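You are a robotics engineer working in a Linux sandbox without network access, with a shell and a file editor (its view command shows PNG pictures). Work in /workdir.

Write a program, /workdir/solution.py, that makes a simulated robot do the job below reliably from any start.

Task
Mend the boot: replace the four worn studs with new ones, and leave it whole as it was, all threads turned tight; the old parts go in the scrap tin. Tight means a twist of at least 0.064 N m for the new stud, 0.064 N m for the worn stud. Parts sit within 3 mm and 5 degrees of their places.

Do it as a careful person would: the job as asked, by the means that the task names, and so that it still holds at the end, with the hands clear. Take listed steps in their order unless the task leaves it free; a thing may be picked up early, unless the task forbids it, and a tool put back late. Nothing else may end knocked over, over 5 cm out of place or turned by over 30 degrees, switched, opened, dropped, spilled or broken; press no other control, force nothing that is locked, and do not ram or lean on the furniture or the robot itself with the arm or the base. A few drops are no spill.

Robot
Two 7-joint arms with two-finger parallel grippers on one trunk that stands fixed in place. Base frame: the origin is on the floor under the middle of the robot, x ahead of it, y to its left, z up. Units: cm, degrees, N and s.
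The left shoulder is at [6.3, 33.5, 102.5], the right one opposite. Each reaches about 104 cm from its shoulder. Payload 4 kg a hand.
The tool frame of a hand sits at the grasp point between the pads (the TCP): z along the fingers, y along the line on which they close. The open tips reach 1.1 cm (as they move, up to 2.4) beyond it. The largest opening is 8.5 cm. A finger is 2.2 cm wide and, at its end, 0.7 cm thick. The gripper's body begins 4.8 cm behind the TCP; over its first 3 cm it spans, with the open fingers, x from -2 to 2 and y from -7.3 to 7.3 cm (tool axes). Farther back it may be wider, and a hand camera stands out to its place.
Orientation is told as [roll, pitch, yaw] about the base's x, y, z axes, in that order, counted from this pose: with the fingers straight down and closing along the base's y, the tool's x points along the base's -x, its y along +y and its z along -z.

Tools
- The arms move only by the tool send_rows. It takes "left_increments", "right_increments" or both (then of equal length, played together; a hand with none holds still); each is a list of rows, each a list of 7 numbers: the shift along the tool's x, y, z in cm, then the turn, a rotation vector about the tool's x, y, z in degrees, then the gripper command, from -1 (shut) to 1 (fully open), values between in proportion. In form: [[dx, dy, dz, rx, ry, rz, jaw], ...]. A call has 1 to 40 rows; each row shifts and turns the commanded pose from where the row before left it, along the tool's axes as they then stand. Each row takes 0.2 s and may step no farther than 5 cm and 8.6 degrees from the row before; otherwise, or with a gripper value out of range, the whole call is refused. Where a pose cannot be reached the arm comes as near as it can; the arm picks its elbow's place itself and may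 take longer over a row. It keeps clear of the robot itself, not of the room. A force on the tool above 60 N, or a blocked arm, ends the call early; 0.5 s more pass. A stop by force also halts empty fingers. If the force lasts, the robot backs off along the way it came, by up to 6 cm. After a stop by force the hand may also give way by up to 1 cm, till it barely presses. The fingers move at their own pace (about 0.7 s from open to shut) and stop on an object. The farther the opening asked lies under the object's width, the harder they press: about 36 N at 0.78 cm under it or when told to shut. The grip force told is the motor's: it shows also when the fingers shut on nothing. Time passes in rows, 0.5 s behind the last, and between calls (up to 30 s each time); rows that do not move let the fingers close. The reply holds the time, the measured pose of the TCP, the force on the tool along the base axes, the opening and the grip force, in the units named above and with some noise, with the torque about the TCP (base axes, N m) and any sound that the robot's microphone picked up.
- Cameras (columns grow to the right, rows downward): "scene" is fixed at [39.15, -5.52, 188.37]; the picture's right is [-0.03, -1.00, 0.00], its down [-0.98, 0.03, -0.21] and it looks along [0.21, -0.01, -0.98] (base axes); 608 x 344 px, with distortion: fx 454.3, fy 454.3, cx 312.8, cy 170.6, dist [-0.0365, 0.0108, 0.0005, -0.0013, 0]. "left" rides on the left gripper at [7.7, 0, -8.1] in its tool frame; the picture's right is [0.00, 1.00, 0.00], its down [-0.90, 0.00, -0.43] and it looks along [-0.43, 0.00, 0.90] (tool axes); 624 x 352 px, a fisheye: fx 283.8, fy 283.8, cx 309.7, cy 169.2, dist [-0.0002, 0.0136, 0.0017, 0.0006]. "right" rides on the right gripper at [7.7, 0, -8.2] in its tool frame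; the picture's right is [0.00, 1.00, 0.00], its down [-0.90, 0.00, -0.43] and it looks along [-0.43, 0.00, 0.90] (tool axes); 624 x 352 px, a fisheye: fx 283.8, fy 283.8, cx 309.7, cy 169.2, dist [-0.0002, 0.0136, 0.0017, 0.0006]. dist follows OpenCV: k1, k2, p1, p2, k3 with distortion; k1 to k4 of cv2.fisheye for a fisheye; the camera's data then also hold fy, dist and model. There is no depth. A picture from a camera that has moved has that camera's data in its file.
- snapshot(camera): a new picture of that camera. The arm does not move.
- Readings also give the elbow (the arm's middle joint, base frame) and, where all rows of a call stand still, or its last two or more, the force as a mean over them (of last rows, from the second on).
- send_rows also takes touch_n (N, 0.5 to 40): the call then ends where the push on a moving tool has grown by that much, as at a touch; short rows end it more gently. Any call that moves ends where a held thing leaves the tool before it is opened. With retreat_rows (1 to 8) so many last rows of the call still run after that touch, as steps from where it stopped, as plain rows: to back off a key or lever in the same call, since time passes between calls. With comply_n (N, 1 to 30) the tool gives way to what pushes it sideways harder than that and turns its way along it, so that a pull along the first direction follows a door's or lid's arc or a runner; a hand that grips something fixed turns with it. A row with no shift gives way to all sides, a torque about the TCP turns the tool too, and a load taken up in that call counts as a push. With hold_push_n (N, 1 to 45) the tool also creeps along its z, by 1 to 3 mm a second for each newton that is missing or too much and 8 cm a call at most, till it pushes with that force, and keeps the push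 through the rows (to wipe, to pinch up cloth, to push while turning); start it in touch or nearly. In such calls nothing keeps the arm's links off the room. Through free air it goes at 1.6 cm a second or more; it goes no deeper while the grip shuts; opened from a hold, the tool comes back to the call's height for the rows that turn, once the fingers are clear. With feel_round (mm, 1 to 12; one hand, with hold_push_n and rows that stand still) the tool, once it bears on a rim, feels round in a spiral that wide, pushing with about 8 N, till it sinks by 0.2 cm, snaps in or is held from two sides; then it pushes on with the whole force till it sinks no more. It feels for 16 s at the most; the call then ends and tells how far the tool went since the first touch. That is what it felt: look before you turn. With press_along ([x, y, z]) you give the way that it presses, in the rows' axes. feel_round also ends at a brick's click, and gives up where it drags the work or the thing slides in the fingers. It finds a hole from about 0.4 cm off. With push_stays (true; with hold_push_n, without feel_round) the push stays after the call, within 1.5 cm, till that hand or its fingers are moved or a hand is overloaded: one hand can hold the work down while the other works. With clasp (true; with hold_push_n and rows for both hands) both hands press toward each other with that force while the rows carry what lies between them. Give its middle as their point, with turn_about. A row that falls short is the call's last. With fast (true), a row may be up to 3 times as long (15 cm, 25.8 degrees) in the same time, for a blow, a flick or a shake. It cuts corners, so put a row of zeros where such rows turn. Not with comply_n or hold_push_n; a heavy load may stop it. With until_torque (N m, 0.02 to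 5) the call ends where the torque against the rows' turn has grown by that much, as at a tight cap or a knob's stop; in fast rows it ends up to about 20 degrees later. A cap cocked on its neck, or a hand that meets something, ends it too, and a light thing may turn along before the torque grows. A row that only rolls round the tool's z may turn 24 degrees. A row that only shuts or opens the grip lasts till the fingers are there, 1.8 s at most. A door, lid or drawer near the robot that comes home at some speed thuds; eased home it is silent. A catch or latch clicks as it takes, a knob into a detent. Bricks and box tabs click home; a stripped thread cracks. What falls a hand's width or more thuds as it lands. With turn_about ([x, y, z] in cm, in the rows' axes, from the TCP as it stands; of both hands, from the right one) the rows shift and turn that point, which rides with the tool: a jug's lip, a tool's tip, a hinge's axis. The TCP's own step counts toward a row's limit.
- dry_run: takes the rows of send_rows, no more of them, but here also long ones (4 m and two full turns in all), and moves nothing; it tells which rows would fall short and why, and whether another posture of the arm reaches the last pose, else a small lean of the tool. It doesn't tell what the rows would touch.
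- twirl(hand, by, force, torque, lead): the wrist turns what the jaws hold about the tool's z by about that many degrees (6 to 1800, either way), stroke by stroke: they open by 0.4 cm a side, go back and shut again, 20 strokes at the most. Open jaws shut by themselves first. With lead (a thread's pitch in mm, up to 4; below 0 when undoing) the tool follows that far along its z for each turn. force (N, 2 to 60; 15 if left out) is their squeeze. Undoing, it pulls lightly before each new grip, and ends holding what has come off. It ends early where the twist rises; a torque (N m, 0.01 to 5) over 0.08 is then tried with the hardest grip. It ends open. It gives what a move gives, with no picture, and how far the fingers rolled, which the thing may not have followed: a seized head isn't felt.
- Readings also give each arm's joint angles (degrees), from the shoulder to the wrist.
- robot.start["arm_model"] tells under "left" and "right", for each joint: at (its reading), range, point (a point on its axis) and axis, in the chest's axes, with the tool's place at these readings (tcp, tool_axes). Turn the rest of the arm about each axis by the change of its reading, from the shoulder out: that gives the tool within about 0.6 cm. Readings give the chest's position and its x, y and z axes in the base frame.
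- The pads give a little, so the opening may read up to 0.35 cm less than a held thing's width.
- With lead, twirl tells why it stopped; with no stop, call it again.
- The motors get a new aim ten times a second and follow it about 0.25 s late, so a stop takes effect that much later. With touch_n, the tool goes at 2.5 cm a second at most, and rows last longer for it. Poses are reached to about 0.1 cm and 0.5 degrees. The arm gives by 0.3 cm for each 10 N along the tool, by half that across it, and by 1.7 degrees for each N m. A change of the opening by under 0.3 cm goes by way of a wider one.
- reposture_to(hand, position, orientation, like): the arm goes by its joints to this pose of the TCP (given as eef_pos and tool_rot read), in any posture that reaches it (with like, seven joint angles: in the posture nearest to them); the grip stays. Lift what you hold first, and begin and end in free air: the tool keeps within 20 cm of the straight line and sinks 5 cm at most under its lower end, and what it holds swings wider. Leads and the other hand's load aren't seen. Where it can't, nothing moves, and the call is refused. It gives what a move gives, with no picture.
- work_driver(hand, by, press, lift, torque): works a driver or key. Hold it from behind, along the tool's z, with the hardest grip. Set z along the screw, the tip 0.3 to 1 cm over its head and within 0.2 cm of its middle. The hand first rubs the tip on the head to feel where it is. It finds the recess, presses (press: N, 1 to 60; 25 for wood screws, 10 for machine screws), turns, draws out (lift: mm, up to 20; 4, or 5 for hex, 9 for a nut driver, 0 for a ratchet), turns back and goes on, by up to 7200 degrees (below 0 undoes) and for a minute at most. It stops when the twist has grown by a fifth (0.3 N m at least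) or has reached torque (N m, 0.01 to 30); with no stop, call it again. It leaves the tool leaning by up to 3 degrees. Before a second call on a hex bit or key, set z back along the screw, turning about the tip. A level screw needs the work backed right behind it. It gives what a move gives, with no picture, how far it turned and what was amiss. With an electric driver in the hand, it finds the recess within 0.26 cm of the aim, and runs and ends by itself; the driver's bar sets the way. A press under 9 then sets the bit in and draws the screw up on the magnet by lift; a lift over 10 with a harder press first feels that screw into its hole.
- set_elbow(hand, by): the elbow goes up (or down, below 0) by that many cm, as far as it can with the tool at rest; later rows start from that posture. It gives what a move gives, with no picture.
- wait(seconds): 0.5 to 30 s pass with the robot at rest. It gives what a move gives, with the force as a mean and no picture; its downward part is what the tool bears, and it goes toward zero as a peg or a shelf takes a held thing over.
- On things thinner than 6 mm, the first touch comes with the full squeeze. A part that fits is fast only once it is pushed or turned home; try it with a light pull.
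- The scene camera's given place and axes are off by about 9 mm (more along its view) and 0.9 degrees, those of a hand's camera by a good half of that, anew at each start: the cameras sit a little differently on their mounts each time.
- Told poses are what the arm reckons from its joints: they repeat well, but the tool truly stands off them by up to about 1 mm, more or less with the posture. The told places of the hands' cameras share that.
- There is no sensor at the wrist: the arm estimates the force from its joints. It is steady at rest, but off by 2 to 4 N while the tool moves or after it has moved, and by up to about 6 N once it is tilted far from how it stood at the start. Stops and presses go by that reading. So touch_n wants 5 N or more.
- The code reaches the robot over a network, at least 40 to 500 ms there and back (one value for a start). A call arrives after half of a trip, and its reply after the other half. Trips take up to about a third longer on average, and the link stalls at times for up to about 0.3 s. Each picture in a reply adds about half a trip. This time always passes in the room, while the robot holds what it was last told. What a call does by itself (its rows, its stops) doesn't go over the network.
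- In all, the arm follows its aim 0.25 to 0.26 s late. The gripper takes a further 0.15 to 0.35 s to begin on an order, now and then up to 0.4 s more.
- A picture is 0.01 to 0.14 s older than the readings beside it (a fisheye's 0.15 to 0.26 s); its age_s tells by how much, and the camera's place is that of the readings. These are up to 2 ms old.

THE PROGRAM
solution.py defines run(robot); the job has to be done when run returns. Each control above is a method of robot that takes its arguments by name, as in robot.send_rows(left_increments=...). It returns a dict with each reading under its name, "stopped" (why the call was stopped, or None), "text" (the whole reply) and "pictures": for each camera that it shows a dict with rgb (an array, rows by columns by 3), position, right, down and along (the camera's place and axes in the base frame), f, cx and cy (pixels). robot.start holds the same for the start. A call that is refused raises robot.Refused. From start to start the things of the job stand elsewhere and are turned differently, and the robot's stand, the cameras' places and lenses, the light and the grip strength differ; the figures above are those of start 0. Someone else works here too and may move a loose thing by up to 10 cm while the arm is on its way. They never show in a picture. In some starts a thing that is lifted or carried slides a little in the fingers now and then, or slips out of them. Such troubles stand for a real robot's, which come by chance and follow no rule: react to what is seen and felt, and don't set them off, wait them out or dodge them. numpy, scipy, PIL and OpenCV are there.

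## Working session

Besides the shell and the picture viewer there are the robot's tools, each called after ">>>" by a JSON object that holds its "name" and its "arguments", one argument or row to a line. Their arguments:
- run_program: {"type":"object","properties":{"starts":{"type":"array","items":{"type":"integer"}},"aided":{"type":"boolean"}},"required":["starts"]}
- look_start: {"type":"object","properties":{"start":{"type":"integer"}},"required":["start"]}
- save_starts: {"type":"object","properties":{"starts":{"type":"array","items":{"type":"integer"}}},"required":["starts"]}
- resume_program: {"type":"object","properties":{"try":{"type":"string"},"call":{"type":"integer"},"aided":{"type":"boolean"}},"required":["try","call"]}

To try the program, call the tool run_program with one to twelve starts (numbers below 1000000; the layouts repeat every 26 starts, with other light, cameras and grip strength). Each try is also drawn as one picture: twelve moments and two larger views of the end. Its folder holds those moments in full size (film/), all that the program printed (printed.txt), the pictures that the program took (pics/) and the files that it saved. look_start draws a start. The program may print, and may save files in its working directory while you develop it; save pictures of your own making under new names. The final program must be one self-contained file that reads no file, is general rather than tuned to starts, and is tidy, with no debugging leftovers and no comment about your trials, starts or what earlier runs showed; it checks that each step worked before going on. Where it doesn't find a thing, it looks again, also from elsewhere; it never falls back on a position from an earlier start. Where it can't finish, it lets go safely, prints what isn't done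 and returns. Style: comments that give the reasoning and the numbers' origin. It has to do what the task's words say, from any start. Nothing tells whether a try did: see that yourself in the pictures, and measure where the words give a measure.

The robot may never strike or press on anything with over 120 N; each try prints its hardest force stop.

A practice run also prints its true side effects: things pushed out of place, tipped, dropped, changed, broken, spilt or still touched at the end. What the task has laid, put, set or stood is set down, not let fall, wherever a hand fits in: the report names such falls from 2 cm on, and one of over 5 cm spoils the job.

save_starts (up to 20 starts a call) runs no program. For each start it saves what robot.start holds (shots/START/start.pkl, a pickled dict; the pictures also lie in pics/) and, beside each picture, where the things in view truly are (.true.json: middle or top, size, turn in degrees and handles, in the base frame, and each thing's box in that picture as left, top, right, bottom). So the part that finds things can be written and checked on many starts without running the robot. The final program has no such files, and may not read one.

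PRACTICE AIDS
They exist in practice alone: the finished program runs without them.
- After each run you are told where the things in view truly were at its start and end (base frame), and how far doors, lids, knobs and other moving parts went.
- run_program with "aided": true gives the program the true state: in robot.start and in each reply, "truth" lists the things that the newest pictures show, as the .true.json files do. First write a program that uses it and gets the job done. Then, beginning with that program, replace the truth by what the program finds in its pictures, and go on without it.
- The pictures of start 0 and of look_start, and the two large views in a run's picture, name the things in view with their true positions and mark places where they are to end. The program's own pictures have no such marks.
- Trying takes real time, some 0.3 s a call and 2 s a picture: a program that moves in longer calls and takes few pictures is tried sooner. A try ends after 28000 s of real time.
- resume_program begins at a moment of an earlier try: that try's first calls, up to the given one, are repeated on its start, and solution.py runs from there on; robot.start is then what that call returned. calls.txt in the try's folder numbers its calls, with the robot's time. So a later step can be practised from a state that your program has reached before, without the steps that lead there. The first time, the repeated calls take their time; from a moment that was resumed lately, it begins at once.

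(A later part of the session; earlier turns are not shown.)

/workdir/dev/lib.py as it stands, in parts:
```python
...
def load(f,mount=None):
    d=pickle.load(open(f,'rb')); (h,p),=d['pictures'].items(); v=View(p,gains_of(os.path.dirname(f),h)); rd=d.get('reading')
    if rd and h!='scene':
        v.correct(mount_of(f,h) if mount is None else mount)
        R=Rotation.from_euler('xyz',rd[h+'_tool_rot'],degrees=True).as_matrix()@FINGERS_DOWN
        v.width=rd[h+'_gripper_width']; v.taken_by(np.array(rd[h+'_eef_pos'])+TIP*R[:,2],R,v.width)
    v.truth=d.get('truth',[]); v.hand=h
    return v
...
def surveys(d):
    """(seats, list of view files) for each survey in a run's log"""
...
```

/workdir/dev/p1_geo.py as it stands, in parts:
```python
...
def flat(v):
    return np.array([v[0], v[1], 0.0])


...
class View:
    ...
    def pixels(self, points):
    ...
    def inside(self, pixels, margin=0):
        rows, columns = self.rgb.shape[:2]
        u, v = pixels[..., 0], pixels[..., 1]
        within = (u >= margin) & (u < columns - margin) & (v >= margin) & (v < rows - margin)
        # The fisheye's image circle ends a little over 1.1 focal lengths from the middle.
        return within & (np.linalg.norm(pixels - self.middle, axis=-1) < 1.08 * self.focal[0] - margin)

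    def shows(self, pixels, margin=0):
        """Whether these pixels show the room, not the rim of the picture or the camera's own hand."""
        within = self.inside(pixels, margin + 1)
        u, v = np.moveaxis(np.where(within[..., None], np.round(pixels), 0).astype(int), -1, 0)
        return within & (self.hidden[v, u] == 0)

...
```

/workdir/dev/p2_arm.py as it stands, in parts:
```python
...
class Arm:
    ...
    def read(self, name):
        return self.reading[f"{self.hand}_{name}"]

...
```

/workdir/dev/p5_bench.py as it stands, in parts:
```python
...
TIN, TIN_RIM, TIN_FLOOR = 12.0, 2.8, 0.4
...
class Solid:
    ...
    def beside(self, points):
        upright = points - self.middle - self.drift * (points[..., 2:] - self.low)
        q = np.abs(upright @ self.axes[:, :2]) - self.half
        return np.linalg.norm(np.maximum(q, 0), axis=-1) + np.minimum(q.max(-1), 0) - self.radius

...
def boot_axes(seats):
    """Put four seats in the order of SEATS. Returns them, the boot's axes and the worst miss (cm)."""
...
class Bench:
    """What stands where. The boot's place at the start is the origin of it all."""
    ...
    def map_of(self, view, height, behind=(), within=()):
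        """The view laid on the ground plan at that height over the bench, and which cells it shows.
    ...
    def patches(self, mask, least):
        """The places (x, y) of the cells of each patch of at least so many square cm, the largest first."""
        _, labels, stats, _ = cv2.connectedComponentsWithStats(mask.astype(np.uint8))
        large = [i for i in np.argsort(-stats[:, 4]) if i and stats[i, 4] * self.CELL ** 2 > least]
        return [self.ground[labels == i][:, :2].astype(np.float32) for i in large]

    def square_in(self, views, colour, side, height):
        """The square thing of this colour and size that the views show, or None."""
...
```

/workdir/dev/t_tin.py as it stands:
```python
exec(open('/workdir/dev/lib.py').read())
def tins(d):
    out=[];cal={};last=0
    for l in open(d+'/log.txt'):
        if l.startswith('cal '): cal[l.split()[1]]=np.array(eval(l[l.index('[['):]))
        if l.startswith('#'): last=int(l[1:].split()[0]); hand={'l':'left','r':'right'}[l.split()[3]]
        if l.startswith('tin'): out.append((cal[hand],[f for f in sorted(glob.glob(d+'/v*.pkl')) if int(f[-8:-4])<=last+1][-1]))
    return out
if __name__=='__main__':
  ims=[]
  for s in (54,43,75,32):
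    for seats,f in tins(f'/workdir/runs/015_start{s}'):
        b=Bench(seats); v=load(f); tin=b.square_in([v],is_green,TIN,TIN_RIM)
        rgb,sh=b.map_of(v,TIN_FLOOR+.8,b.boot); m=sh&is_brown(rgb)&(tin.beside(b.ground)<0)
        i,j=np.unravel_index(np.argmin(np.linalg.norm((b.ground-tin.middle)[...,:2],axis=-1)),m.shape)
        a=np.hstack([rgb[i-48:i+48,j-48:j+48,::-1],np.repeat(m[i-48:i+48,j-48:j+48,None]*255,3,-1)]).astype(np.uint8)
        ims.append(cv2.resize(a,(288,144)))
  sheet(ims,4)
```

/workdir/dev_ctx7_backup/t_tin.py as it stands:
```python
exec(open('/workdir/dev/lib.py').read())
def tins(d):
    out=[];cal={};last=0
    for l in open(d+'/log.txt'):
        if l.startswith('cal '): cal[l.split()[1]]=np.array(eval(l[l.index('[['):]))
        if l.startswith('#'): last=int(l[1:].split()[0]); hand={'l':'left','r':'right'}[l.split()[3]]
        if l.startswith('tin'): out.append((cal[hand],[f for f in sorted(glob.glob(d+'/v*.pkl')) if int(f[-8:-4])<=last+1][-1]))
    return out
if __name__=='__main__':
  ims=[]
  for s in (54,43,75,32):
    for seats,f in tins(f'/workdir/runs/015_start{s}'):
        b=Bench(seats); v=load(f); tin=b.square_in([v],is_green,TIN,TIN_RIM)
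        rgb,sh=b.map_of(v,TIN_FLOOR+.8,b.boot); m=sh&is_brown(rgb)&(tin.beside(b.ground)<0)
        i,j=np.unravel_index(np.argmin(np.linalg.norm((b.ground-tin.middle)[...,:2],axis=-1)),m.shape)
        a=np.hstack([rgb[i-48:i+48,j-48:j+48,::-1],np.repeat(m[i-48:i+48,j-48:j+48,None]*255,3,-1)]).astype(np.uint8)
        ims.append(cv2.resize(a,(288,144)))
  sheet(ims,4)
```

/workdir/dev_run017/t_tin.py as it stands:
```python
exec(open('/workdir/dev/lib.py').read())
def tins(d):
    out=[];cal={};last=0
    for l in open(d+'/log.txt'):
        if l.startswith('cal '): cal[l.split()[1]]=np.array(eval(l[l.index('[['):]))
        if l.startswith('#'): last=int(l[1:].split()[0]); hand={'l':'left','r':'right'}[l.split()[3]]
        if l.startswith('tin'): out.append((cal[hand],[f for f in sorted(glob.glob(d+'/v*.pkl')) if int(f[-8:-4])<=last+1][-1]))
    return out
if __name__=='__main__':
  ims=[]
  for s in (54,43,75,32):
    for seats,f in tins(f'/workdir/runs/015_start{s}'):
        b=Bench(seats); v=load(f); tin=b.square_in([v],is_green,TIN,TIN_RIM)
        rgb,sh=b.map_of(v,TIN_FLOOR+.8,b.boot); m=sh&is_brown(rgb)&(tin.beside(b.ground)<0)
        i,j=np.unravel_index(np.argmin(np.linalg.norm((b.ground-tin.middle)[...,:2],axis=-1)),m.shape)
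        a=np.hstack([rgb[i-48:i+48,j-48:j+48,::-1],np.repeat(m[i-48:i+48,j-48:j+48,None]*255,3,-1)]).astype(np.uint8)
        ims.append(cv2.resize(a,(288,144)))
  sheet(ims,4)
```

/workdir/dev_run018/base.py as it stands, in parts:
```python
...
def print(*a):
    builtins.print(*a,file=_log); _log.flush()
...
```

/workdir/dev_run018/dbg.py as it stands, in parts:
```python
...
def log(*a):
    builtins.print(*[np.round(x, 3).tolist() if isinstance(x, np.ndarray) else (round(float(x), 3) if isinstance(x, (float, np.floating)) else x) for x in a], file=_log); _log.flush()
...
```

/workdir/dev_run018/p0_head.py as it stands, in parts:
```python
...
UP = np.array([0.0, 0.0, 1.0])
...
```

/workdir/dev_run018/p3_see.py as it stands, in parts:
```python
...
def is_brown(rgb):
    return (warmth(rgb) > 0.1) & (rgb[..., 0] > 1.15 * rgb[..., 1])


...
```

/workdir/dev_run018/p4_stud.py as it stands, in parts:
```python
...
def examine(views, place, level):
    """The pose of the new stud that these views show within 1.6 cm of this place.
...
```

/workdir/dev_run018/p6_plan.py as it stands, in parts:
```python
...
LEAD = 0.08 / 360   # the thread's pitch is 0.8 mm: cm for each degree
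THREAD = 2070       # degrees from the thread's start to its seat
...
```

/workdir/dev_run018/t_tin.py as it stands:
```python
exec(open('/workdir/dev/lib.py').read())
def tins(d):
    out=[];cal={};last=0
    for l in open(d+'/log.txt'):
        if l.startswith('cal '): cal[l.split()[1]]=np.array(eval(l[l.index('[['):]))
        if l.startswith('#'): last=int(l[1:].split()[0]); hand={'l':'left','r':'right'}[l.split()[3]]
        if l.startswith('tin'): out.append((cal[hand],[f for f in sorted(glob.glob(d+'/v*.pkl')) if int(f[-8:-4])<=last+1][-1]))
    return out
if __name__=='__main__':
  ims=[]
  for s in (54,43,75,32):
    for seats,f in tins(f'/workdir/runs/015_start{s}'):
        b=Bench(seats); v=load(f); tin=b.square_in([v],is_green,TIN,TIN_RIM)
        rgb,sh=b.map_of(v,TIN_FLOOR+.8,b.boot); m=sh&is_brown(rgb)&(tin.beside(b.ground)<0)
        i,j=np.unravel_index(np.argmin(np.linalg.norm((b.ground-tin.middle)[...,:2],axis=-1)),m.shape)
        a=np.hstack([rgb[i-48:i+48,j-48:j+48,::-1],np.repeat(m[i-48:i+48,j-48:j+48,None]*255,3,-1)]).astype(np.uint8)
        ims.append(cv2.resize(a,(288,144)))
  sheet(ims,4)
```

>>> {"name": "run_program", "arguments": {
  "starts": [1030,1062,1077,1055,1054,1011,1087,1097,1067,1059,1008,1046]
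}}

```text
start 1030: the program ran to its end; ended at 1670 s after 646 calls; force stops 0; side effects: none; picture: runs/024_start1030/film.png
truly, at the start (base frame, cm): new stud middle [67.5, -32.2, 76.3], turned 30.0 degrees; new stud middle [49.6, -0.5, 76.3], turned -55.0 degrees; new stud middle [58.4, -33.2, 76.3], turned -30.0 degrees; new stud middle [71.4, -26.0, 76.3], turned -28.0 degrees; new stud middle [60.0, 10.0, 91.4], turned -90.0 degrees; new stud middle [64.0, 10.0, 91.4], turned -90.0 degrees; worn stud middle [59.2, -3.1, 91.0], turned -90.0 degrees; worn stud middle [64.8, -3.1, 91.0], turned -90.0 degrees; worn stud middle [59.3, -8.7, 91.0], turned -90.0 degrees; worn stud middle [64.3, -8.7, 91.0], turned -90.0 degrees; scrap tin top [65.3, 22.6, 75.4], turned -87.0 degrees; rugby boot middle [61.9, -0.8, 85.9], turned -90.0 degrees
truly, at the end (base frame, cm): new stud middle [64.8, -3.1, 91.4], turned -74.0 degrees; new stud middle [59.2, -2.9, 91.5], turned -87.0 degrees; new stud middle [64.1, -8.7, 91.5], turned -91.0 degrees; new stud middle [59.1, -8.5, 91.5], turned 161.0 degrees; new stud middle [60.3, 10.1, 91.4], turned -92.0 degrees; new stud middle [64.3, 10.0, 91.4], turned -92.0 degrees; worn stud middle [65.5, 22.5, 76.2], turned 164.0 degrees; worn stud middle [67.7, 25.2, 76.2], turned -65.0 degrees; worn stud middle [62.9, 24.9, 76.2], turned -176.0 degrees; scrap tin top [65.3, 22.6, 75.4], turned -87.0 degrees
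Done: four new studs are tight and the four worn ones are in the tin.

start 1062: the program ran to its end; ended at 1425 s after 611 calls; force stops 0; side effects: none; picture: runs/024_start1062/film.png
truly, at the start (base frame, cm): new stud middle [51.4, -17.6, 76.3], turned -18.0 degrees; new stud middle [58.7, -44.6, 76.3], turned -103.0 degrees; new stud middle [53.0, -29.3, 76.3], turned -149.0 degrees; new stud middle [73.5, -16.1, 76.3], turned -88.0 degrees; new stud middle [60.0, 0.0, 91.4], turned -90.0 degrees; new stud middle [64.0, 0.0, 91.4], turned -90.0 degrees; worn stud middle [59.2, -13.1, 91.0], turned -90.0 degrees; worn stud middle [64.8, -13.1, 91.0], turned -90.0 degrees; worn stud middle [59.3, -18.7, 91.0], turned -90.0 degrees; worn stud middle [64.3, -18.7, 91.0], turned -90.0 degrees; scrap tin top [57.9, 13.6, 75.4], turned -95.0 degrees; rugby boot middle [61.9, -10.8, 85.9], turned -90.0 degrees; scrap tin middle [57.9, 13.6, 76.4], turned -95.0 degrees; iron boot jack middle [62.0, -9.0, 82.0], turned -90.0 degrees
truly, at the end (base frame, cm): new stud middle [59.1, -12.9, 91.5], turned -47.0 degrees; new stud middle [59.1, -18.5, 91.5], turned 105.0 degrees; new stud middle [60.2, 0.2, 91.4], turned -91.0 degrees; new stud middle [64.2, 0.1, 91.4], turned -91.0 degrees; worn stud middle [57.8, 13.6, 76.2], turned 165.0 degrees; worn stud middle [55.1, 11.3, 76.2], turned 170.0 degrees; worn stud middle [55.5, 16.4, 76.2], turned 177.0 degrees; worn stud middle [60.0, 16.3, 76.2], turned 176.0 degrees; scrap tin top [57.9, 13.6, 75.4], turned -95.0 degrees
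Done: four new studs are tight and the four worn ones are in the tin.

start 1077: the program ran to its end; ended at 1716 s after 664 calls; force stops 0; side effects: none; picture: runs/024_start1077/film.png
truly, at the start (base frame, cm): new stud middle [71.3, -20.6, 76.3], turned 6.0 degrees; new stud middle [70.5, -15.1, 76.3], turned -43.0 degrees; new stud middle [71.6, -5.7, 76.3], turned -68.0 degrees; new stud middle [51.4, -7.3, 76.3], turned 120.0 degrees; new stud middle [60.0, 20.0, 91.4], turned -90.0 degrees; new stud middle [64.0, 20.0, 91.4], turned -90.0 degrees; worn stud middle [59.2, 6.9, 91.0], turned -90.0 degrees; worn stud middle [64.8, 6.9, 91.0], turned -90.0 degrees; worn stud middle [59.3, 1.3, 91.0], turned -90.0 degrees; worn stud middle [64.3, 1.3, 91.0], turned -90.0 degrees; scrap tin top [64.0, 33.7, 75.4], turned -88.0 degrees; stud block middle [60.5, -15.0, 75.9], turned -90.0 degrees; rugby boot middle [61.9, 9.2, 85.9], turned -90.0 degrees; iron boot jack middle [62.0, 11.0, 82.0], turned -90.0 degrees
truly, at the end (base frame, cm): new stud middle [59.3, 7.1, 91.5], turned -123.0 degrees; new stud middle [59.3, 1.5, 91.5], turned -176.0 degrees; new stud middle [64.9, 7.0, 91.4], turned 63.0 degrees; new stud middle [64.3, 1.4, 91.5], turned 27.0 degrees; new stud middle [60.4, 20.2, 91.4], turned -91.0 degrees; new stud middle [64.4, 20.1, 91.4], turned -91.0 degrees; worn stud middle [61.7, 33.6, 76.2], turned 173.0 degrees
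Fitting the far middle stud: there is no stud between the fingers
Done: four new studs are tight and the four worn ones are in the tin.

start 1055: the program ran to its end; ended at 1382 s after 576 calls; force stops 0; side effects: none; picture: runs/024_start1055/film.png
truly, at the start (base frame, cm): new stud middle [48.4, -32.8, 76.3], turned -8.0 degrees; new stud middle [50.3, 1.5, 76.3], turned -116.0 degrees; new stud middle [57.5, -42.2, 76.3], turned 117.0 degrees; new stud middle [64.1, -41.6, 76.3], turned 146.0 degrees; new stud middle [60.0, 5.0, 91.4], turned -90.0 degrees; new stud middle [64.0, 5.0, 91.4], turned -90.0 degrees; worn stud middle [59.2, -8.1, 91.0], turned -90.0 degrees; worn stud middle [64.8, -8.1, 91.0], turned -90.0 degrees; worn stud middle [59.3, -13.7, 91.0], turned -90.0 degrees; worn stud middle [64.3, -13.7, 91.0], turned -90.0 degrees; scrap tin top [55.4, 19.0, 75.4], turned -91.0 degrees; rugby boot middle [61.9, -5.8, 85.9], turned -90.0 degrees; stud block middle [60.5, -30.0, 75.9], turned -90.0 degrees; scrap tin middle [55.4, 19.0, 76.4], turned -91.0 degrees
truly, at the end (base frame, cm): new stud middle [64.1, -13.8, 91.5], turned -147.0 degrees; new stud middle [59.2, -8.0, 91.5], turned -19.0 degrees; new stud middle [59.1, -13.6, 91.5], turned -4.0 degrees; new stud middle [64.8, -8.2, 91.4], turned 28.0 degrees; new stud middle [60.4, 5.1, 91.4], turned -92.0 degrees; new stud middle [64.4, 4.9, 91.4], turned -92.0 degrees; worn stud middle [55.4, 18.9, 76.2], turned 171.0 degrees; worn stud middle [53.0, 16.3, 76.2], turned 170.0 degrees; worn stud middle [57.9, 16.3, 76.2], turned -168.0 degrees; worn stud middle [58.1, 21.3, 76.2], turned 169.0 degrees; scrap tin top [55.4, 19.0, 75.4], turned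 -91.0 degrees
Done: four new studs are tight and the four worn ones are in the tin.

start 1054: the program ran to its end; ended at 1550 s after 578 calls; force stops 0; side effects: none; picture: runs/024_start1054/film.png
truly, at the start (base frame, cm): new stud middle [56.4, -38.3, 76.3], turned -93.0 degrees; new stud middle [48.2, -41.2, 76.3], turned 62.0 degrees; new stud middle [58.0, -42.6, 76.3], turned 75.0 degrees; new stud middle [69.4, -21.6, 76.3], turned -71.0 degrees; new stud middle [55.0, 5.0, 91.4], turned -90.0 degrees; new stud middle [59.0, 5.0, 91.4], turned -90.0 degrees; worn stud middle [54.2, -8.1, 91.0], turned -90.0 degrees; worn stud middle [59.8, -8.1, 91.0], turned -90.0 degrees; worn stud middle [54.3, -13.7, 91.0], turned -90.0 degrees; worn stud middle [59.3, -13.7, 91.0], turned -90.0 degrees; scrap tin top [52.5, 19.1, 75.4], turned -91.0 degrees; rugby boot middle [56.9, -5.8, 85.9], turned -90.0 degrees; scrap tin middle [52.5, 19.1, 76.4], turned -91.0 degrees; iron boot jack middle [57.0, -4.0, 82.0], turned -90.0 degrees; black polish dauber middle [76.2, 13.0, 76.4], turned 10.0 degrees; white-bristled dauber middle [76.3, 19.0, 76.4], turned 5.0 degrees
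truly, at the end (base frame, cm): new stud middle [59.8, -8.1, 91.4], turned -53.0 degrees; new stud middle [54.2, -7.9, 91.5], turned 155.0 degrees; new stud middle [55.4, 5.2, 91.4], turned -92.0 degrees; new stud middle [59.4, 5.0, 91.4], turned -92.0 degrees; worn stud middle [52.4, 19.2, 76.2], turned 173.0 degrees; worn stud middle [49.9, 16.8, 76.2], turned 172.0 degrees; worn stud middle [50.1, 21.7, 76.2], turned 179.0 degrees; worn stud middle [55.0, 16.7, 76.2], turned 174.0 degrees; scrap tin top [52.5, 19.1, 75.4], turned -91.0 degrees
Done: four new studs are tight and the four worn ones are in the tin.

start 1011: the program ran to its end; ended at 1649 s after 657 calls; force stops 0; side effects: none; picture: runs/024_start1011/film.png
truly, at the start (base frame, cm): new stud middle [62.0, -22.5, 76.3], turned -15.0 degrees; new stud middle [52.2, -10.1, 76.3], turned -84.0 degrees; new stud middle [72.7, -12.1, 76.3], turned -122.0 degrees; new stud middle [71.5, 6.2, 76.3], turned 98.0 degrees; new stud middle [60.0, 20.0, 91.4], turned -90.0 degrees; new stud middle [64.0, 20.0, 91.4], turned -90.0 degrees; worn stud middle [59.2, 6.9, 91.0], turned -90.0 degrees; worn stud middle [64.8, 6.9, 91.0], turned -90.0 degrees; worn stud middle [59.3, 1.3, 91.0], turned -90.0 degrees; worn stud middle [64.3, 1.3, 91.0], turned -90.0 degrees; scrap tin top [57.9, 32.6, 75.4], turned -88.0 degrees; stud block middle [60.5, -15.0, 75.9], turned -90.0 degrees; rugby boot middle [61.9, 9.2, 85.9], turned -90.0 degrees
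truly, at the end (base frame, cm): new stud middle [64.1, 1.2, 91.5], turned 133.0 degrees; new stud middle [59.1, 1.4, 91.5], turned 119.0 degrees; new stud middle [59.2, 7.0, 91.5], turned 75.0 degrees; new stud middle [64.8, 6.8, 91.4], turned -68.0 degrees; new stud middle [60.4, 20.1, 91.4], turned -92.0 degrees; new stud middle [64.4, 19.9, 91.4], turned -92.0 degrees; worn stud middle [55.6, 32.6, 76.2], turned 167.0 degrees; worn stud middle [60.6, 32.8, 76.2], turned 168.0 degrees; worn stud middle [57.8, 35.2, 76.2], turned 172.0 degrees; worn stud middle [58.1, 30.2, 76.2], turned 144.0 degrees; scrap tin top [57.9, 32.6, 75.4], turned -88.0 degrees
Done: four new studs are tight and the four worn ones are in the tin.

start 1087: the program ran to its end; ended at 1700 s after 707 calls; force stops 0; side effects: none; picture: runs/024_start1087/film.png
truly, at the start (base frame, cm): new stud middle [55.4, -0.1, 76.3], turned 57.0 degrees; new stud middle [79.6, -18.8, 76.3], turned -74.0 degrees; new stud middle [63.2, -36.9, 76.3], turned 112.0 degrees; new stud middle [54.7, -32.4, 76.3], turned -35.0 degrees; new stud middle [65.0, 10.0, 91.4], turned -90.0 degrees; new stud middle [69.0, 10.0, 91.4], turned -90.0 degrees; worn stud middle [64.2, -3.1, 91.0], turned -90.0 degrees; worn stud middle [69.8, -3.1, 91.0], turned -90.0 degrees; worn stud middle [64.3, -8.7, 91.0], turned -90.0 degrees; worn stud middle [69.3, -8.7, 91.0], turned -90.0 degrees; scrap tin top [62.1, 22.4, 75.4], turned -86.0 degrees; rugby boot middle [66.9, -0.8, 85.9], turned -90.0 degrees; scrap tin middle [62.1, 22.4, 76.4], turned -86.0 degrees
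truly, at the end (base frame, cm): new stud middle [69.8, -3.0, 91.4], turned -18.0 degrees; new stud middle [64.2, -2.9, 91.5], turned 36.0 degrees; new stud middle [64.1, -8.5, 91.5], turned -14.0 degrees; new stud middle [69.1, -8.6, 91.5], turned -161.0 degrees; new stud middle [65.4, 10.2, 91.4], turned -92.0 degrees; new stud middle [69.4, 10.1, 91.4], turned -92.0 degrees; worn stud middle [59.5, 22.7, 76.2], turned 149.0 degrees; worn stud middle [62.2, 25.1, 76.2], turned -76.0 degrees; worn stud middle [65.4, 20.5, 76.2], turned 94.0 degrees; worn stud middle [59.8, 19.7, 76.2], turned 138.0 degrees; scrap tin top [62.1, 22.5, 75.4], turned -86.0 degrees
Done: four new studs are tight and the four worn ones are in the tin.

start 1097: the program ran to its end; ended at 1903 s after 734 calls; force stops 0; side effects: none; picture: runs/024_start1097/film.png
truly, at the start (base frame, cm): new stud middle [46.7, 14.5, 76.3], turned 131.0 degrees; new stud middle [61.0, -6.2, 76.3], turned -4.0 degrees; new stud middle [69.4, -5.1, 76.3], turned -127.0 degrees; new stud middle [53.7, -27.3, 76.3], turned 85.0 degrees; new stud middle [55.0, 20.0, 91.4], turned -90.0 degrees; new stud middle [59.0, 20.0, 91.4], turned -90.0 degrees; worn stud middle [54.2, 6.9, 91.0], turned -90.0 degrees; worn stud middle [59.8, 6.9, 91.0], turned -90.0 degrees; worn stud middle [54.3, 1.3, 91.0], turned -90.0 degrees; worn stud middle [59.3, 1.3, 91.0], turned -90.0 degrees; scrap tin top [55.0, 32.3, 75.4], turned -92.0 degrees; rugby boot middle [56.9, 9.2, 85.9], turned -90.0 degrees; stud block middle [55.5, -15.0, 75.9], turned -90.0 degrees; iron boot jack middle [57.0, 11.0, 82.0], turned -90.0 degrees; scrap tin middle [55.0, 32.3, 76.4], turned -92.0 degrees
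truly, at the end (base frame, cm): new stud middle [54.1, 1.6, 91.5], turned 118.0 degrees; new stud middle [59.1, 1.4, 91.5], turned -39.0 degrees
Fitting the near toe stud: there is no stud between the fingers
Done: four new studs are tight and the four worn ones are in the tin.

start 1067: the program ran to its end; ended at 1793 s after 711 calls; force stops 0; side effects: none; picture: runs/024_start1067/film.png
truly, at the start (base frame, cm): new stud middle [73.0, -35.2, 76.3], turned 2.0 degrees; new stud middle [62.1, -37.0, 76.3], turned 100.0 degrees; new stud middle [54.1, -25.6, 76.3], turned -85.0 degrees; new stud middle [70.8, -20.7, 76.3], turned 120.0 degrees; new stud middle [65.0, 5.0, 91.4], turned -90.0 degrees; new stud middle [69.0, 5.0, 91.4], turned -90.0 degrees; worn stud middle [64.2, -8.1, 91.0], turned -90.0 degrees; worn stud middle [69.8, -8.1, 91.0], turned -90.0 degrees; worn stud middle [64.3, -13.7, 91.0], turned -90.0 degrees; worn stud middle [69.3, -13.7, 91.0], turned -90.0 degrees; scrap tin top [63.6, 18.2, 75.4], turned -84.0 degrees; rugby boot middle [66.9, -5.8, 85.9], turned -90.0 degrees; stud block middle [65.5, -30.0, 75.9], turned -90.0 degrees; scrap tin middle [63.6, 18.2, 76.4], turned -84.0 degrees; iron boot jack middle [67.0, -4.0, 82.0], turned -90.0 degrees
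truly, at the end (base frame, cm): new stud middle [64.2, -8.0, 91.5], turned -107.0 degrees; new stud middle [64.1, -13.6, 91.5], turned 67.0 degrees; new stud middle [69.1, -13.8, 91.5], turned 131.0 degrees; new stud middle [69.8, -8.2, 91.4], turned -49.0 degrees; new stud middle [65.4, 5.0, 91.4], turned -92.0 degrees; new stud middle [69.4, 4.9, 91.4], turned -92.0 degrees; worn stud middle [61.1, 17.9, 76.2], turned 166.0 degrees; worn stud middle [63.3, 20.4, 76.2], turned 163.0 degrees; worn stud middle [65.8, 18.5, 76.2], turned 140.0 degrees; worn stud middle [63.5, 15.9, 76.2], turned 110.0 degrees; scrap tin top [63.6, 18.2, 75.4], turned -84.0 degrees
Fitting the near middle stud: the right hand did not get there (stopped in row 23 (right hand): the held thing left the tool; the commanded pose is now the measured one)
Done: four new studs are tight and the four worn ones are in the tin.

start 1059: the program ran to its end; ended at 1536 s after 637 calls; force stops 0; side effects: none; picture: runs/024_start1059/film.png
truly, at the start (base frame, cm): new stud middle [57.9, -42.7, 76.3], turned 137.0 degrees; new stud middle [59.4, -37.6, 76.3], turned -32.0 degrees; new stud middle [73.2, -25.3, 76.3], turned -139.0 degrees; new stud middle [54.1, -21.7, 76.3], turned -170.0 degrees; new stud middle [60.0, 5.0, 91.4], turned -90.0 degrees; new stud middle [64.0, 5.0, 91.4], turned -90.0 degrees; worn stud middle [59.2, -8.1, 91.0], turned -90.0 degrees; worn stud middle [64.8, -8.1, 91.0], turned -90.0 degrees; worn stud middle [59.3, -13.7, 91.0], turned -90.0 degrees; worn stud middle [64.3, -13.7, 91.0], turned -90.0 degrees; scrap tin top [65.2, 18.4, 75.4], turned -99.0 degrees; rugby boot middle [61.9, -5.8, 85.9], turned -90.0 degrees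; stud block middle [60.5, -30.0, 75.9], turned -90.0 degrees
truly, at the end (base frame, cm): new stud middle [59.2, -13.5, 91.5], turned -19.0 degrees; new stud middle [64.2, -13.7, 91.5], turned -76.0 degrees; new stud middle [64.8, -8.1, 91.4], turned 69.0 degrees; new stud middle [59.2, -7.9, 91.5], turned 29.0 degrees; new stud middle [60.4, 5.1, 91.4], turned -92.0 degrees; new stud middle [64.4, 5.0, 91.4], turned -92.0 degrees; worn stud middle [67.6, 17.8, 76.2], turned 177.0 degrees; worn stud middle [62.5, 18.7, 76.2], turned 137.0 degrees; worn stud middle [65.6, 20.3, 76.2], turned 55.0 degrees; worn stud middle [68.0, 20.2, 76.2], turned 171.0 degrees; scrap tin top [65.2, 18.4, 75.4], turned -99.0 degrees
Done: four new studs are tight and the four worn ones are in the tin.

start 1008: the program ran to its end; ended at 1399 s after 583 calls; force stops 0; side effects: none; picture: runs/024_start1008/film.png
truly, at the start (base frame, cm): new stud middle [68.1, -34.6, 76.3], turned -31.0 degrees; new stud middle [57.4, -39.2, 76.3], turned 26.0 degrees; new stud middle [67.2, -41.0, 76.3], turned 167.0 degrees; new stud middle [49.6, -33.6, 76.3], turned -156.0 degrees; new stud middle [60.0, 5.0, 91.4], turned -90.0 degrees; new stud middle [64.0, 5.0, 91.4], turned -90.0 degrees; worn stud middle [59.2, -8.1, 91.0], turned -90.0 degrees; worn stud middle [64.8, -8.1, 91.0], turned -90.0 degrees; worn stud middle [59.3, -13.7, 91.0], turned -90.0 degrees; worn stud middle [64.3, -13.7, 91.0], turned -90.0 degrees; scrap tin top [63.0, 18.1, 75.4], turned -82.0 degrees; rugby boot middle [61.9, -5.8, 85.9], turned -90.0 degrees; stud block middle [60.5, -30.0, 75.9], turned -90.0 degrees; iron boot jack middle [62.0, -4.0, 82.0], turned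 -90.0 degrees
truly, at the end (base frame, cm): new stud middle [60.3, 5.0, 91.4], turned -92.0 degrees; new stud middle [64.3, 4.9, 91.4], turned -92.0 degrees; worn stud middle [63.1, 18.1, 76.2], turned 178.0 degrees; worn stud middle [59.7, 20.1, 76.2], turned 175.0 degrees; worn stud middle [65.8, 20.6, 76.2], turned 160.0 degrees; worn stud middle [62.7, 20.2, 76.2], turned -166.0 degrees; scrap tin top [63.1, 18.1, 75.4], turned -82.0 degrees
Done: four new studs are tight and the four worn ones are in the tin.

start 1046: the program ran to its end; ended at 1935 s after 688 calls; force stops 0; side effects: none; picture: runs/024_start1046/film.png
truly, at the start (base frame, cm): new stud middle [67.3, -36.5, 76.3], turned 48.0 degrees; new stud middle [70.3, -31.2, 76.3], turned -72.0 degrees; new stud middle [50.0, -20.1, 76.3], turned -96.0 degrees; new stud middle [73.6, -19.0, 76.3], turned 40.0 degrees; new stud middle [60.0, 10.0, 91.4], turned -90.0 degrees; new stud middle [64.0, 10.0, 91.4], turned -90.0 degrees; worn stud middle [59.2, -3.1, 91.0], turned -90.0 degrees; worn stud middle [64.8, -3.1, 91.0], turned -90.0 degrees; worn stud middle [59.3, -8.7, 91.0], turned -90.0 degrees; worn stud middle [64.3, -8.7, 91.0], turned -90.0 degrees; scrap tin top [60.5, 24.2, 75.4], turned -89.0 degrees; rugby boot middle [61.9, -0.8, 85.9], turned -90.0 degrees; iron boot jack middle [62.0, 1.0, 82.0], turned -90.0 degrees; stud block middle [60.5, -25.0, 75.9], turned -90.0 degrees; scrap tin middle [60.5, 24.2, 76.4], turned -89.0 degrees
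truly, at the end (base frame, cm): new stud middle [59.1, -8.4, 91.5], turned -73.0 degrees; new stud middle [64.8, -3.0, 91.4], turned 164.0 degrees; new stud middle [64.1, -8.6, 91.5], turned 152.0 degrees; new stud middle [59.2, -2.8, 91.5], turned -84.0 degrees; new stud middle [60.4, 10.3, 91.4], turned -92.0 degrees; new stud middle [64.4, 10.1, 91.4], turned -92.0 degrees; worn stud middle [58.0, 24.2, 76.2], turned 158.0 degrees; worn stud middle [63.2, 24.2, 76.2], turned -65.0 degrees; worn stud middle [60.7, 26.7, 76.2], turned -173.0 degrees; worn stud middle [60.3, 21.7, 76.2], turned 113.0 degrees; scrap tin top [60.5, 24.2, 75.4], turned -89.0 degrees
Fitting the near middle stud: no loose stud is there
Done: four new studs are tight and the four worn ones are in the tin.
```

```bash
cd /workdir; ls runs/024_start1097/film | tr '\n' ' '; for s in 1077 1097 1067 1046; do echo == $s; grep -v '^#' runs/024_start$s/log.txt | grep -B3 -A7 TROUBLE | cut -c1-140; done; grep -h '^twirled' runs/024_*/log.txt | awk '{print $2, $4}' | sort | uniq -c | awk '{printf "%s:%s×%s ", $2,$3,$1}'; grep -h '^twirled' runs/024_*/log.txt | grep -vc "asked for"
```

```text
00_0s.png 01_50s.png 02_100s.png 03_176s.png 04_287s.png 05_453s.png 06_629s.png 07_826s.png 08_1023s.png 09_1276s.png 10_1572s.png 11_1903s.png == 1077
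survey 8 2.3n@10,10 2.1n@19,9 1.9n@12,-11 0.6n@-20,-4 0.6n@7,-4 0.5n@38,-16 0.5n@3,7 0.5n@-3,7 True True True
seen [71.515, -5.806, 76.055] 0.0 0.0 [0.08] [] 2
pick left [10.029, 9.717] -51.0 0 0.199 0.0 False 0.168
TROUBLE Fitting the far middle stud Trouble('there is no stud between the fingers') ('check_held<close<pick<fetch<insert', 956.0, 374)
survey 8 3.7n@16,10 2.2n@19,9 1.9n@12,-10 0.5n@8,-3 0.5n@20,4 0.5n@8,2 0.5n@-9,15 0.5n@44,-16 True True True
seen [71.382, -11.902, 76.002] 36.0 103.434 [0.06] [] 1
seen [71.354, -11.903, 76.002] 36.0 100.267 [0.06] [] 1
pick left [16.126, 9.573] 24.0 -8 0.425 36.0 False 0.168
rested [-21.0, -12.0]
seen [49.796, 25.231, 76.002] 36.0 86.718 [0.07] [] 1
pick left [-20.945, -12.091] -18.0 0 0.45 0.0 False 2.0
== 1097
survey 8 2.3n@10,4 1.9n@31,-3 0.6n@7,-2 0.5n@-9,15 0.5n@2,-8 0.5n@16,4 0.4n@3,7 0.4n@-8,8 True True True
seen [60.946, -6.25, 75.996] 0.0 0.0 [0.08] [] 2
pick left [10.438, 4.03] -36.0 -4 0.266 0.0 False 0.142
TROUBLE Fitting the near toe stud Trouble('there is no stud between the fingers') ('check_held<close<pick<fetch<insert', 1285.3, 495)
survey 8 3.8n@12,8 1.7n@31,-3 0.7n@-20,-4 0.6n@8,2 0.6n@2,-8 0.5n@8,-3 0.5n@-10,15 0.5n@-16,-8 True True True
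seen [65.199, -8.496, 75.905] 105.0 156.428 [0.2] [] 2
seen [65.191, -8.491, 75.905] 105.0 156.265 [0.23] [] 2
pick left [12.668, 8.281] 99.0 -4 0.45 105.0 False 0.222
rested [18.0, -12.0]
seen [44.732, -13.962, 75.905] 105.0 240.176 [0.09] [] 2
pick left [18.193, -12.163] -69.0 0 0.299 -36.0 False 2.0
== 1067
survey 8 2.2n@24,6 1.8n@10,4 1.8n@26,-5 1.4n@15,-13 0.6n@16,4 0.6n@7,-4 0.5n@2,-7 0.5n@38,-16 True True True
seen [72.892, -35.328, 76.149] 0.0 0.0 [0.24] [] 2
pick right [24.267, 6.278] 0.0 0 0.3 0.0 True 1.056
TROUBLE Fitting the near middle stud Trouble('the right hand did not get there (stopped in row 23 (right hand): the held thing left the tool
survey 8 2.3n@10,4 1.9n@26,-5 1.8n@15,-13 1.8nw@-0,1^ 0.6n@-10,15 0.5n@38,-16 0.5n@43,-16 0.5n@2,-7 True True True
seen [68.017, -11.312, 91.208] 105.0 49.768 [0.18] [] 2
seen [67.985, -11.304, 91.208] 105.0 49.369 [0.2] [] 2
pick right [0.278, 1.198] 105.0 -8 0.45 105.0 False 0.151
rested [36.0, -3.0]
seen [63.626, -46.91, 76.058] 105.0 55.573 [0.16] [] 2
pick right [35.915, -2.905] -69.0 0 0.299 -36.0 False 1.019
== 1046
tin [-30.085, -1.228] 3 18.0
survey 8 2.3n@13,12 2.1n@31,5 2.1n@25,8 1.6n@14,-12 0.9n@7,-4 0.5n@1,-8 0.5n@16,4 0.5n@-20,-3 True True True
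seen [71.999, -18.234, 76.07] 36.0 193.632 [0.56] [] 2
TROUBLE Fitting the near middle stud Trouble('no loose stud is there') ('inspect<fetch<insert<fit<persist', 879.9, 313)
survey 8 4.3n@9,15 2.4n@25,8 1.9n@31,5 1.8n@14,-12 0.6n@7,-4 0.6n@7,1 0.5n@1,-8 0.5n@-10,15 True True True
seen [77.544, -14.317, 76.032] 105.0 227.849 [0.12] [] 2
seen [77.55, -14.322, 76.032] 105.0 228.333 [0.12] [] 2
pick right [8.591, 15.777] -69.0 0 0.299 -36.0 False 1.357
rested [33.0, -3.0]
seen [58.831, -38.838, 76.07] 36.0 247.772 [0.16] [] 2
pick right [33.059, -3.005] -18.0 0 0.45 0.0 False 2.0
40:0.0×4 40:1.0×26 40:2.0×18 600:139.0×5 600:141.0×1 600:145.0×4 600:147.0×2 600:148.0×3 600:151.0×14 600:152.0×8 600:154.0×1 600:158.0×3 600:159.0×1 600:162.0×2 600:185.0×1 600:186.0×1 600:202.0×1 0
```

View /workdir/runs/024_start1097/film.png

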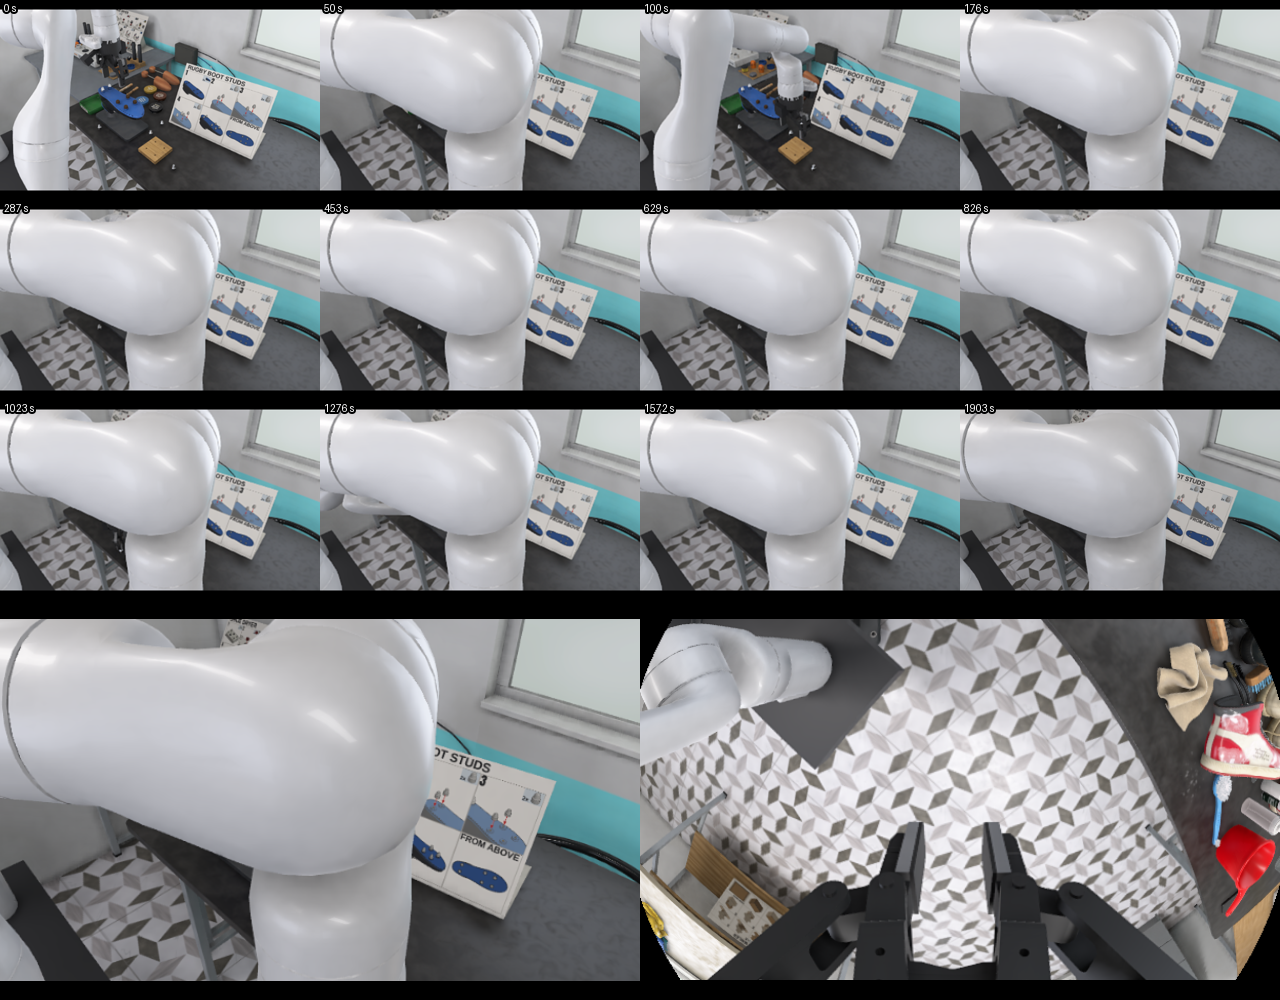

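```bash
cd /workdir; cat > /tmp/last.py <<'EOF'
exec(open('/workdir/dev/lib.py').read())
def one(d):
    S=surveys(d); B=Bench(S[0][0]); out=[]
    states=[]; st=['worn']*4; k=0
    for l in open(d+'/log.txt'):
        if l.startswith('out'): st[int(l.split()[1])]='empty'
        if l.startswith('twirled 40') and k<4 and 'asked' in l: st[k]='tight'; k+=1
        if l.startswith('survey'): states.append(list(st))
    for (seats,F),st in list(zip(S,states))[-1:]:
        seats=boot_axes(seats)[0]
        V=[load(f) for f in F]
        for seat,s in zip(seats,st):
            W=sorted([v for v in V if v.shows(v.pixels(seat+UP),8)],key=lambda v:np.linalg.norm(v.place-seat))[:2]
            x=examine(W,seat,seat[2]-0.2-LEAD*THREAD)
            out.append(f"{s[0]}:{x.tilt:.0f}/{x.doubt:.2f}/{np.linalg.norm(flat(x.middle-seat)):.1f}")
    return d[-4:]+' '+' '.join(out)
from multiprocessing import Pool
with Pool(2) as p:
    for r in p.imap(one,sorted(glob.glob('runs/024_*'))+sorted(glob.glob('runs/018_*'))): print(r,flush=True)
EOF
time python3 /tmp/last.py
```

```text
1008 t:0/0.32/0.1 t:0/0.13/0.2 t:0/0.20/0.2 e:36/0.30/0.4
1011 t:0/0.28/0.1 t:0/0.18/0.1 t:0/0.23/0.2 e:36/0.35/0.6
1030 t:0/0.24/0.1 t:0/0.13/0.2 t:0/0.20/0.2 e:36/0.34/0.5
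1046 t:36/0.26/0.6 t:0/0.11/0.1 t:0/0.21/0.2 e:36/0.40/0.9
1054 t:0/0.30/0.1 t:0/0.21/0.2 t:0/0.26/0.2 e:36/0.44/0.5
1055 t:0/0.41/0.2 t:0/0.23/0.2 t:0/0.27/0.1 e:36/0.44/0.7
1059 t:0/0.37/0.1 t:0/0.18/0.2 t:0/0.34/0.2 e:36/0.46/0.7
1062 t:0/0.25/0.1 t:0/0.18/0.1 t:0/0.25/0.3 e:36/0.47/0.5
1067 t:0/0.27/0.1 t:0/0.16/0.2 t:0/0.23/0.3 e:36/0.44/0.6
1077 t:0/0.24/0.1 t:0/0.11/0.1 t:0/0.24/0.1 e:36/0.48/0.9
1087 t:0/0.28/0.1 t:0/0.11/0.1 t:0/0.19/0.2 e:36/0.34/0.8
1097 t:0/0.38/0.0 t:0/0.25/0.2 t:0/0.25/0.2 e:36/0.38/0.8
t112 t:36/0.37/0.7 t:0/0.15/0.1 t:0/0.32/0.0 e:36/0.51/0.7
t113 t:0/0.28/0.1 t:0/0.19/0.1 t:0/0.27/0.2 e:36/0.51/0.7
t114 t:0/0.22/0.1 t:0/0.14/0.2 t:0/0.21/0.1 e:0/0.31/0.6
t115 t:36/0.26/0.6 t:0/0.12/0.2 t:0/0.22/0.2 e:36/0.33/0.6
t116 t:0/0.26/0.2 t:0/0.15/0.2 t:0/0.21/0.1 e:105/0.61/1.8
t117 t:0/0.35/0.1 t:0/0.24/0.3 t:0/0.29/0.2 e:36/0.50/0.5
t118 t:0/0.31/0.2 t:0/0.20/0.2 t:0/0.28/0.1 e:36/0.39/0.7
t119 t:0/0.26/0.1 t:0/0.14/0.2 t:0/0.19/0.3 e:36/0.41/0.8
t120 t:36/0.34/0.5 t:0/0.20/0.2 t:0/0.27/0.2 e:36/0.39/0.6
t121 t:0/0.27/0.1 t:0/0.22/0.2 t:0/0.30/0.2 e:36/0.36/0.7
t122 t:0/0.39/0.2 t:0/0.22/0.1 t:0/0.26/0.1 e:36/0.38/0.7
t123 t:0/0.31/0.1 t:0/0.15/0.1 t:0/0.27/0.2 e:36/0.36/0.6
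real	4m35.289s
user	9m1.268s
sys	0m0.323s
```

```bash
cd /workdir; cat > /tmp/tinarea.py <<'EOF'
exec(open('/workdir/dev/t_tin.py').read().split("if __name__")[0])
def one(d):
    out=[]
    for seats,f in tins(d):
        b=Bench(seats); v=load(f); tin=b.square_in([v],is_green,TIN,TIN_RIM)
        if not tin: out.append('none'); continue
        rgb,sh=b.map_of(v,TIN_FLOOR+.8,b.boot); inside=tin.beside(b.ground)<0
        P=b.patches(sh&is_brown(rgb)&inside,0.7)
        out.append('+'.join(f"{len(c)*b.CELL**2:.1f}" for c in P)+f"({(sh&inside).sum()/inside.sum():.2f})")
    return d[-4:]+' '+' '.join(out)
from multiprocessing import Pool
with Pool(2) as p:
    for r in p.imap(one,sorted(glob.glob('runs/024_*'))+sorted(glob.glob('runs/01[78]_*'))): print(r,flush=True)
EOF
time python3 /tmp/tinarea.py
```

```text
1008 (1.00) 1.6(1.00) 1.8+1.5(1.00) 1.7+1.6+1.6(1.00)
1011 (1.00) 1.8(1.00) 1.8+1.6(1.00) 1.8+1.8+1.7(1.00)
1030 (1.00) 1.6(1.00) 1.8+1.7(1.00) 1.8+1.7+1.7(1.00)
1046 (1.00) 1.8(1.00) 1.8+1.7(1.00) 1.7+1.7+1.6(1.00)
1054 (1.00) 1.8(1.00) 1.9+1.7(1.00) 1.9+1.9+1.7(1.00)
1055 (1.00) 1.7(1.00) 1.8+1.7(1.00) 1.9+1.8+1.7(1.00)
1059 (1.00) 1.8(1.00) 2.0+1.8(1.00) 2.0+2.0+1.8+0.9(1.00)
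1062 (1.00) 1.7(1.00) 1.8+1.7(1.00) 1.8+1.8+1.7(1.00)
1067 (1.00) 1.8(1.00) 1.9+1.8(1.00) 2.0+2.0+1.8(1.00)
1077 (1.00) 1.6(1.00) 1.7+1.6(1.00) 1.8+1.6+1.6(1.00)
1087 (1.00) 1.8(1.00) 1.8+1.6(1.00) 1.9+1.6+1.5(1.00)
1097 (1.00) 1.8(1.00) 1.8+1.7(1.00) 2.0+1.8+1.7(1.00)
t100 (1.00) 1.7(1.00) 1.9+1.7(1.00) 2.0+1.7+1.7(1.00)
t101 (1.00) 1.8(1.00) 1.8+1.7(1.00) 1.8+1.7+1.7(1.00)
t102 (1.00) 1.7(1.00) 1.7+1.5(1.00) 1.7+1.6+1.5(1.00)
t103 (1.00) 1.8(1.00) 1.9+1.8(1.00) 2.0+1.9+1.9(1.00)
t104 (1.00) 1.7(1.00) 1.8+1.8(1.00) 1.8+1.7+1.7(1.00)
t105 (0.99) 1.6(1.00) 2.0+1.7(0.99) 2.0+1.8+1.7(0.99)
t106 (1.00) 7.3+1.6(0.93) 5.4+1.7+1.6(0.94) 4.8+1.8+1.7+1.0(0.95)
t107 (1.00) 1.7(1.00) 2.0+1.8(1.00) 2.0+1.9+1.8(1.00)
t108 (1.00) 1.8(1.00) 1.8+1.8(1.00) 1.8+1.8+1.8(1.00)
t109 (1.00) 1.8(1.00) 1.8+1.8(1.00) 1.8+1.8+1.8(1.00)
t110 (1.00) 1.8(1.00) 1.8+1.8(1.00) 1.6+1.6+1.5+1.0(0.99)
t111 (1.00) 1.6(1.00) 1.6+1.6(1.00) 1.6+1.5+1.5(1.00)
t112 2.1(0.98) 2.0+2.0(0.97) 2.6+2.0+1.9(0.98) 2.0+1.9+1.9+1.4(0.97)
t113 (1.00) 1.8(1.00) 1.8+1.7(1.00) 1.8+1.8+1.7(1.00)
t114 (1.00) 1.6(1.00) 1.7+1.6(1.00) 1.7+1.6+1.6(1.00)
t115 (1.00) 1.8(1.00) 1.8+1.7(1.00) 1.8+1.8+1.7(1.00)
t116 (1.00) 1.7(1.00) 1.8+1.7(1.00) 2.0+1.8+1.7(1.00)
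t117 (1.00) 1.6(1.00) 1.7+1.6(1.00) 1.8+1.7+1.6(1.00)
t118 (1.00) 1.7(1.00) 2.0+1.8(1.00) 2.1+1.8+1.8(1.00)
t119 (1.00) 1.6(1.00) 2.0+1.6(1.00) 2.0+1.7+1.7(1.00)
t120 (1.00) 1.6(1.00) 1.6+1.6(1.00) 1.8+1.7+1.6(1.00)
t121 0.7(1.00) 1.7(1.00) 1.8+1.7(1.00) 1.9+1.7+1.7(1.00)
t122 (1.00) 1.8(1.00) 1.9+1.8(1.00) 1.9+1.9+1.8(1.00)
t123 (1.00) 1.6(1.00) 1.8+1.6(1.00) 1.9+1.6+1.3(1.00)
real	0m14.016s
user	0m24.903s
sys	0m1.825s
```

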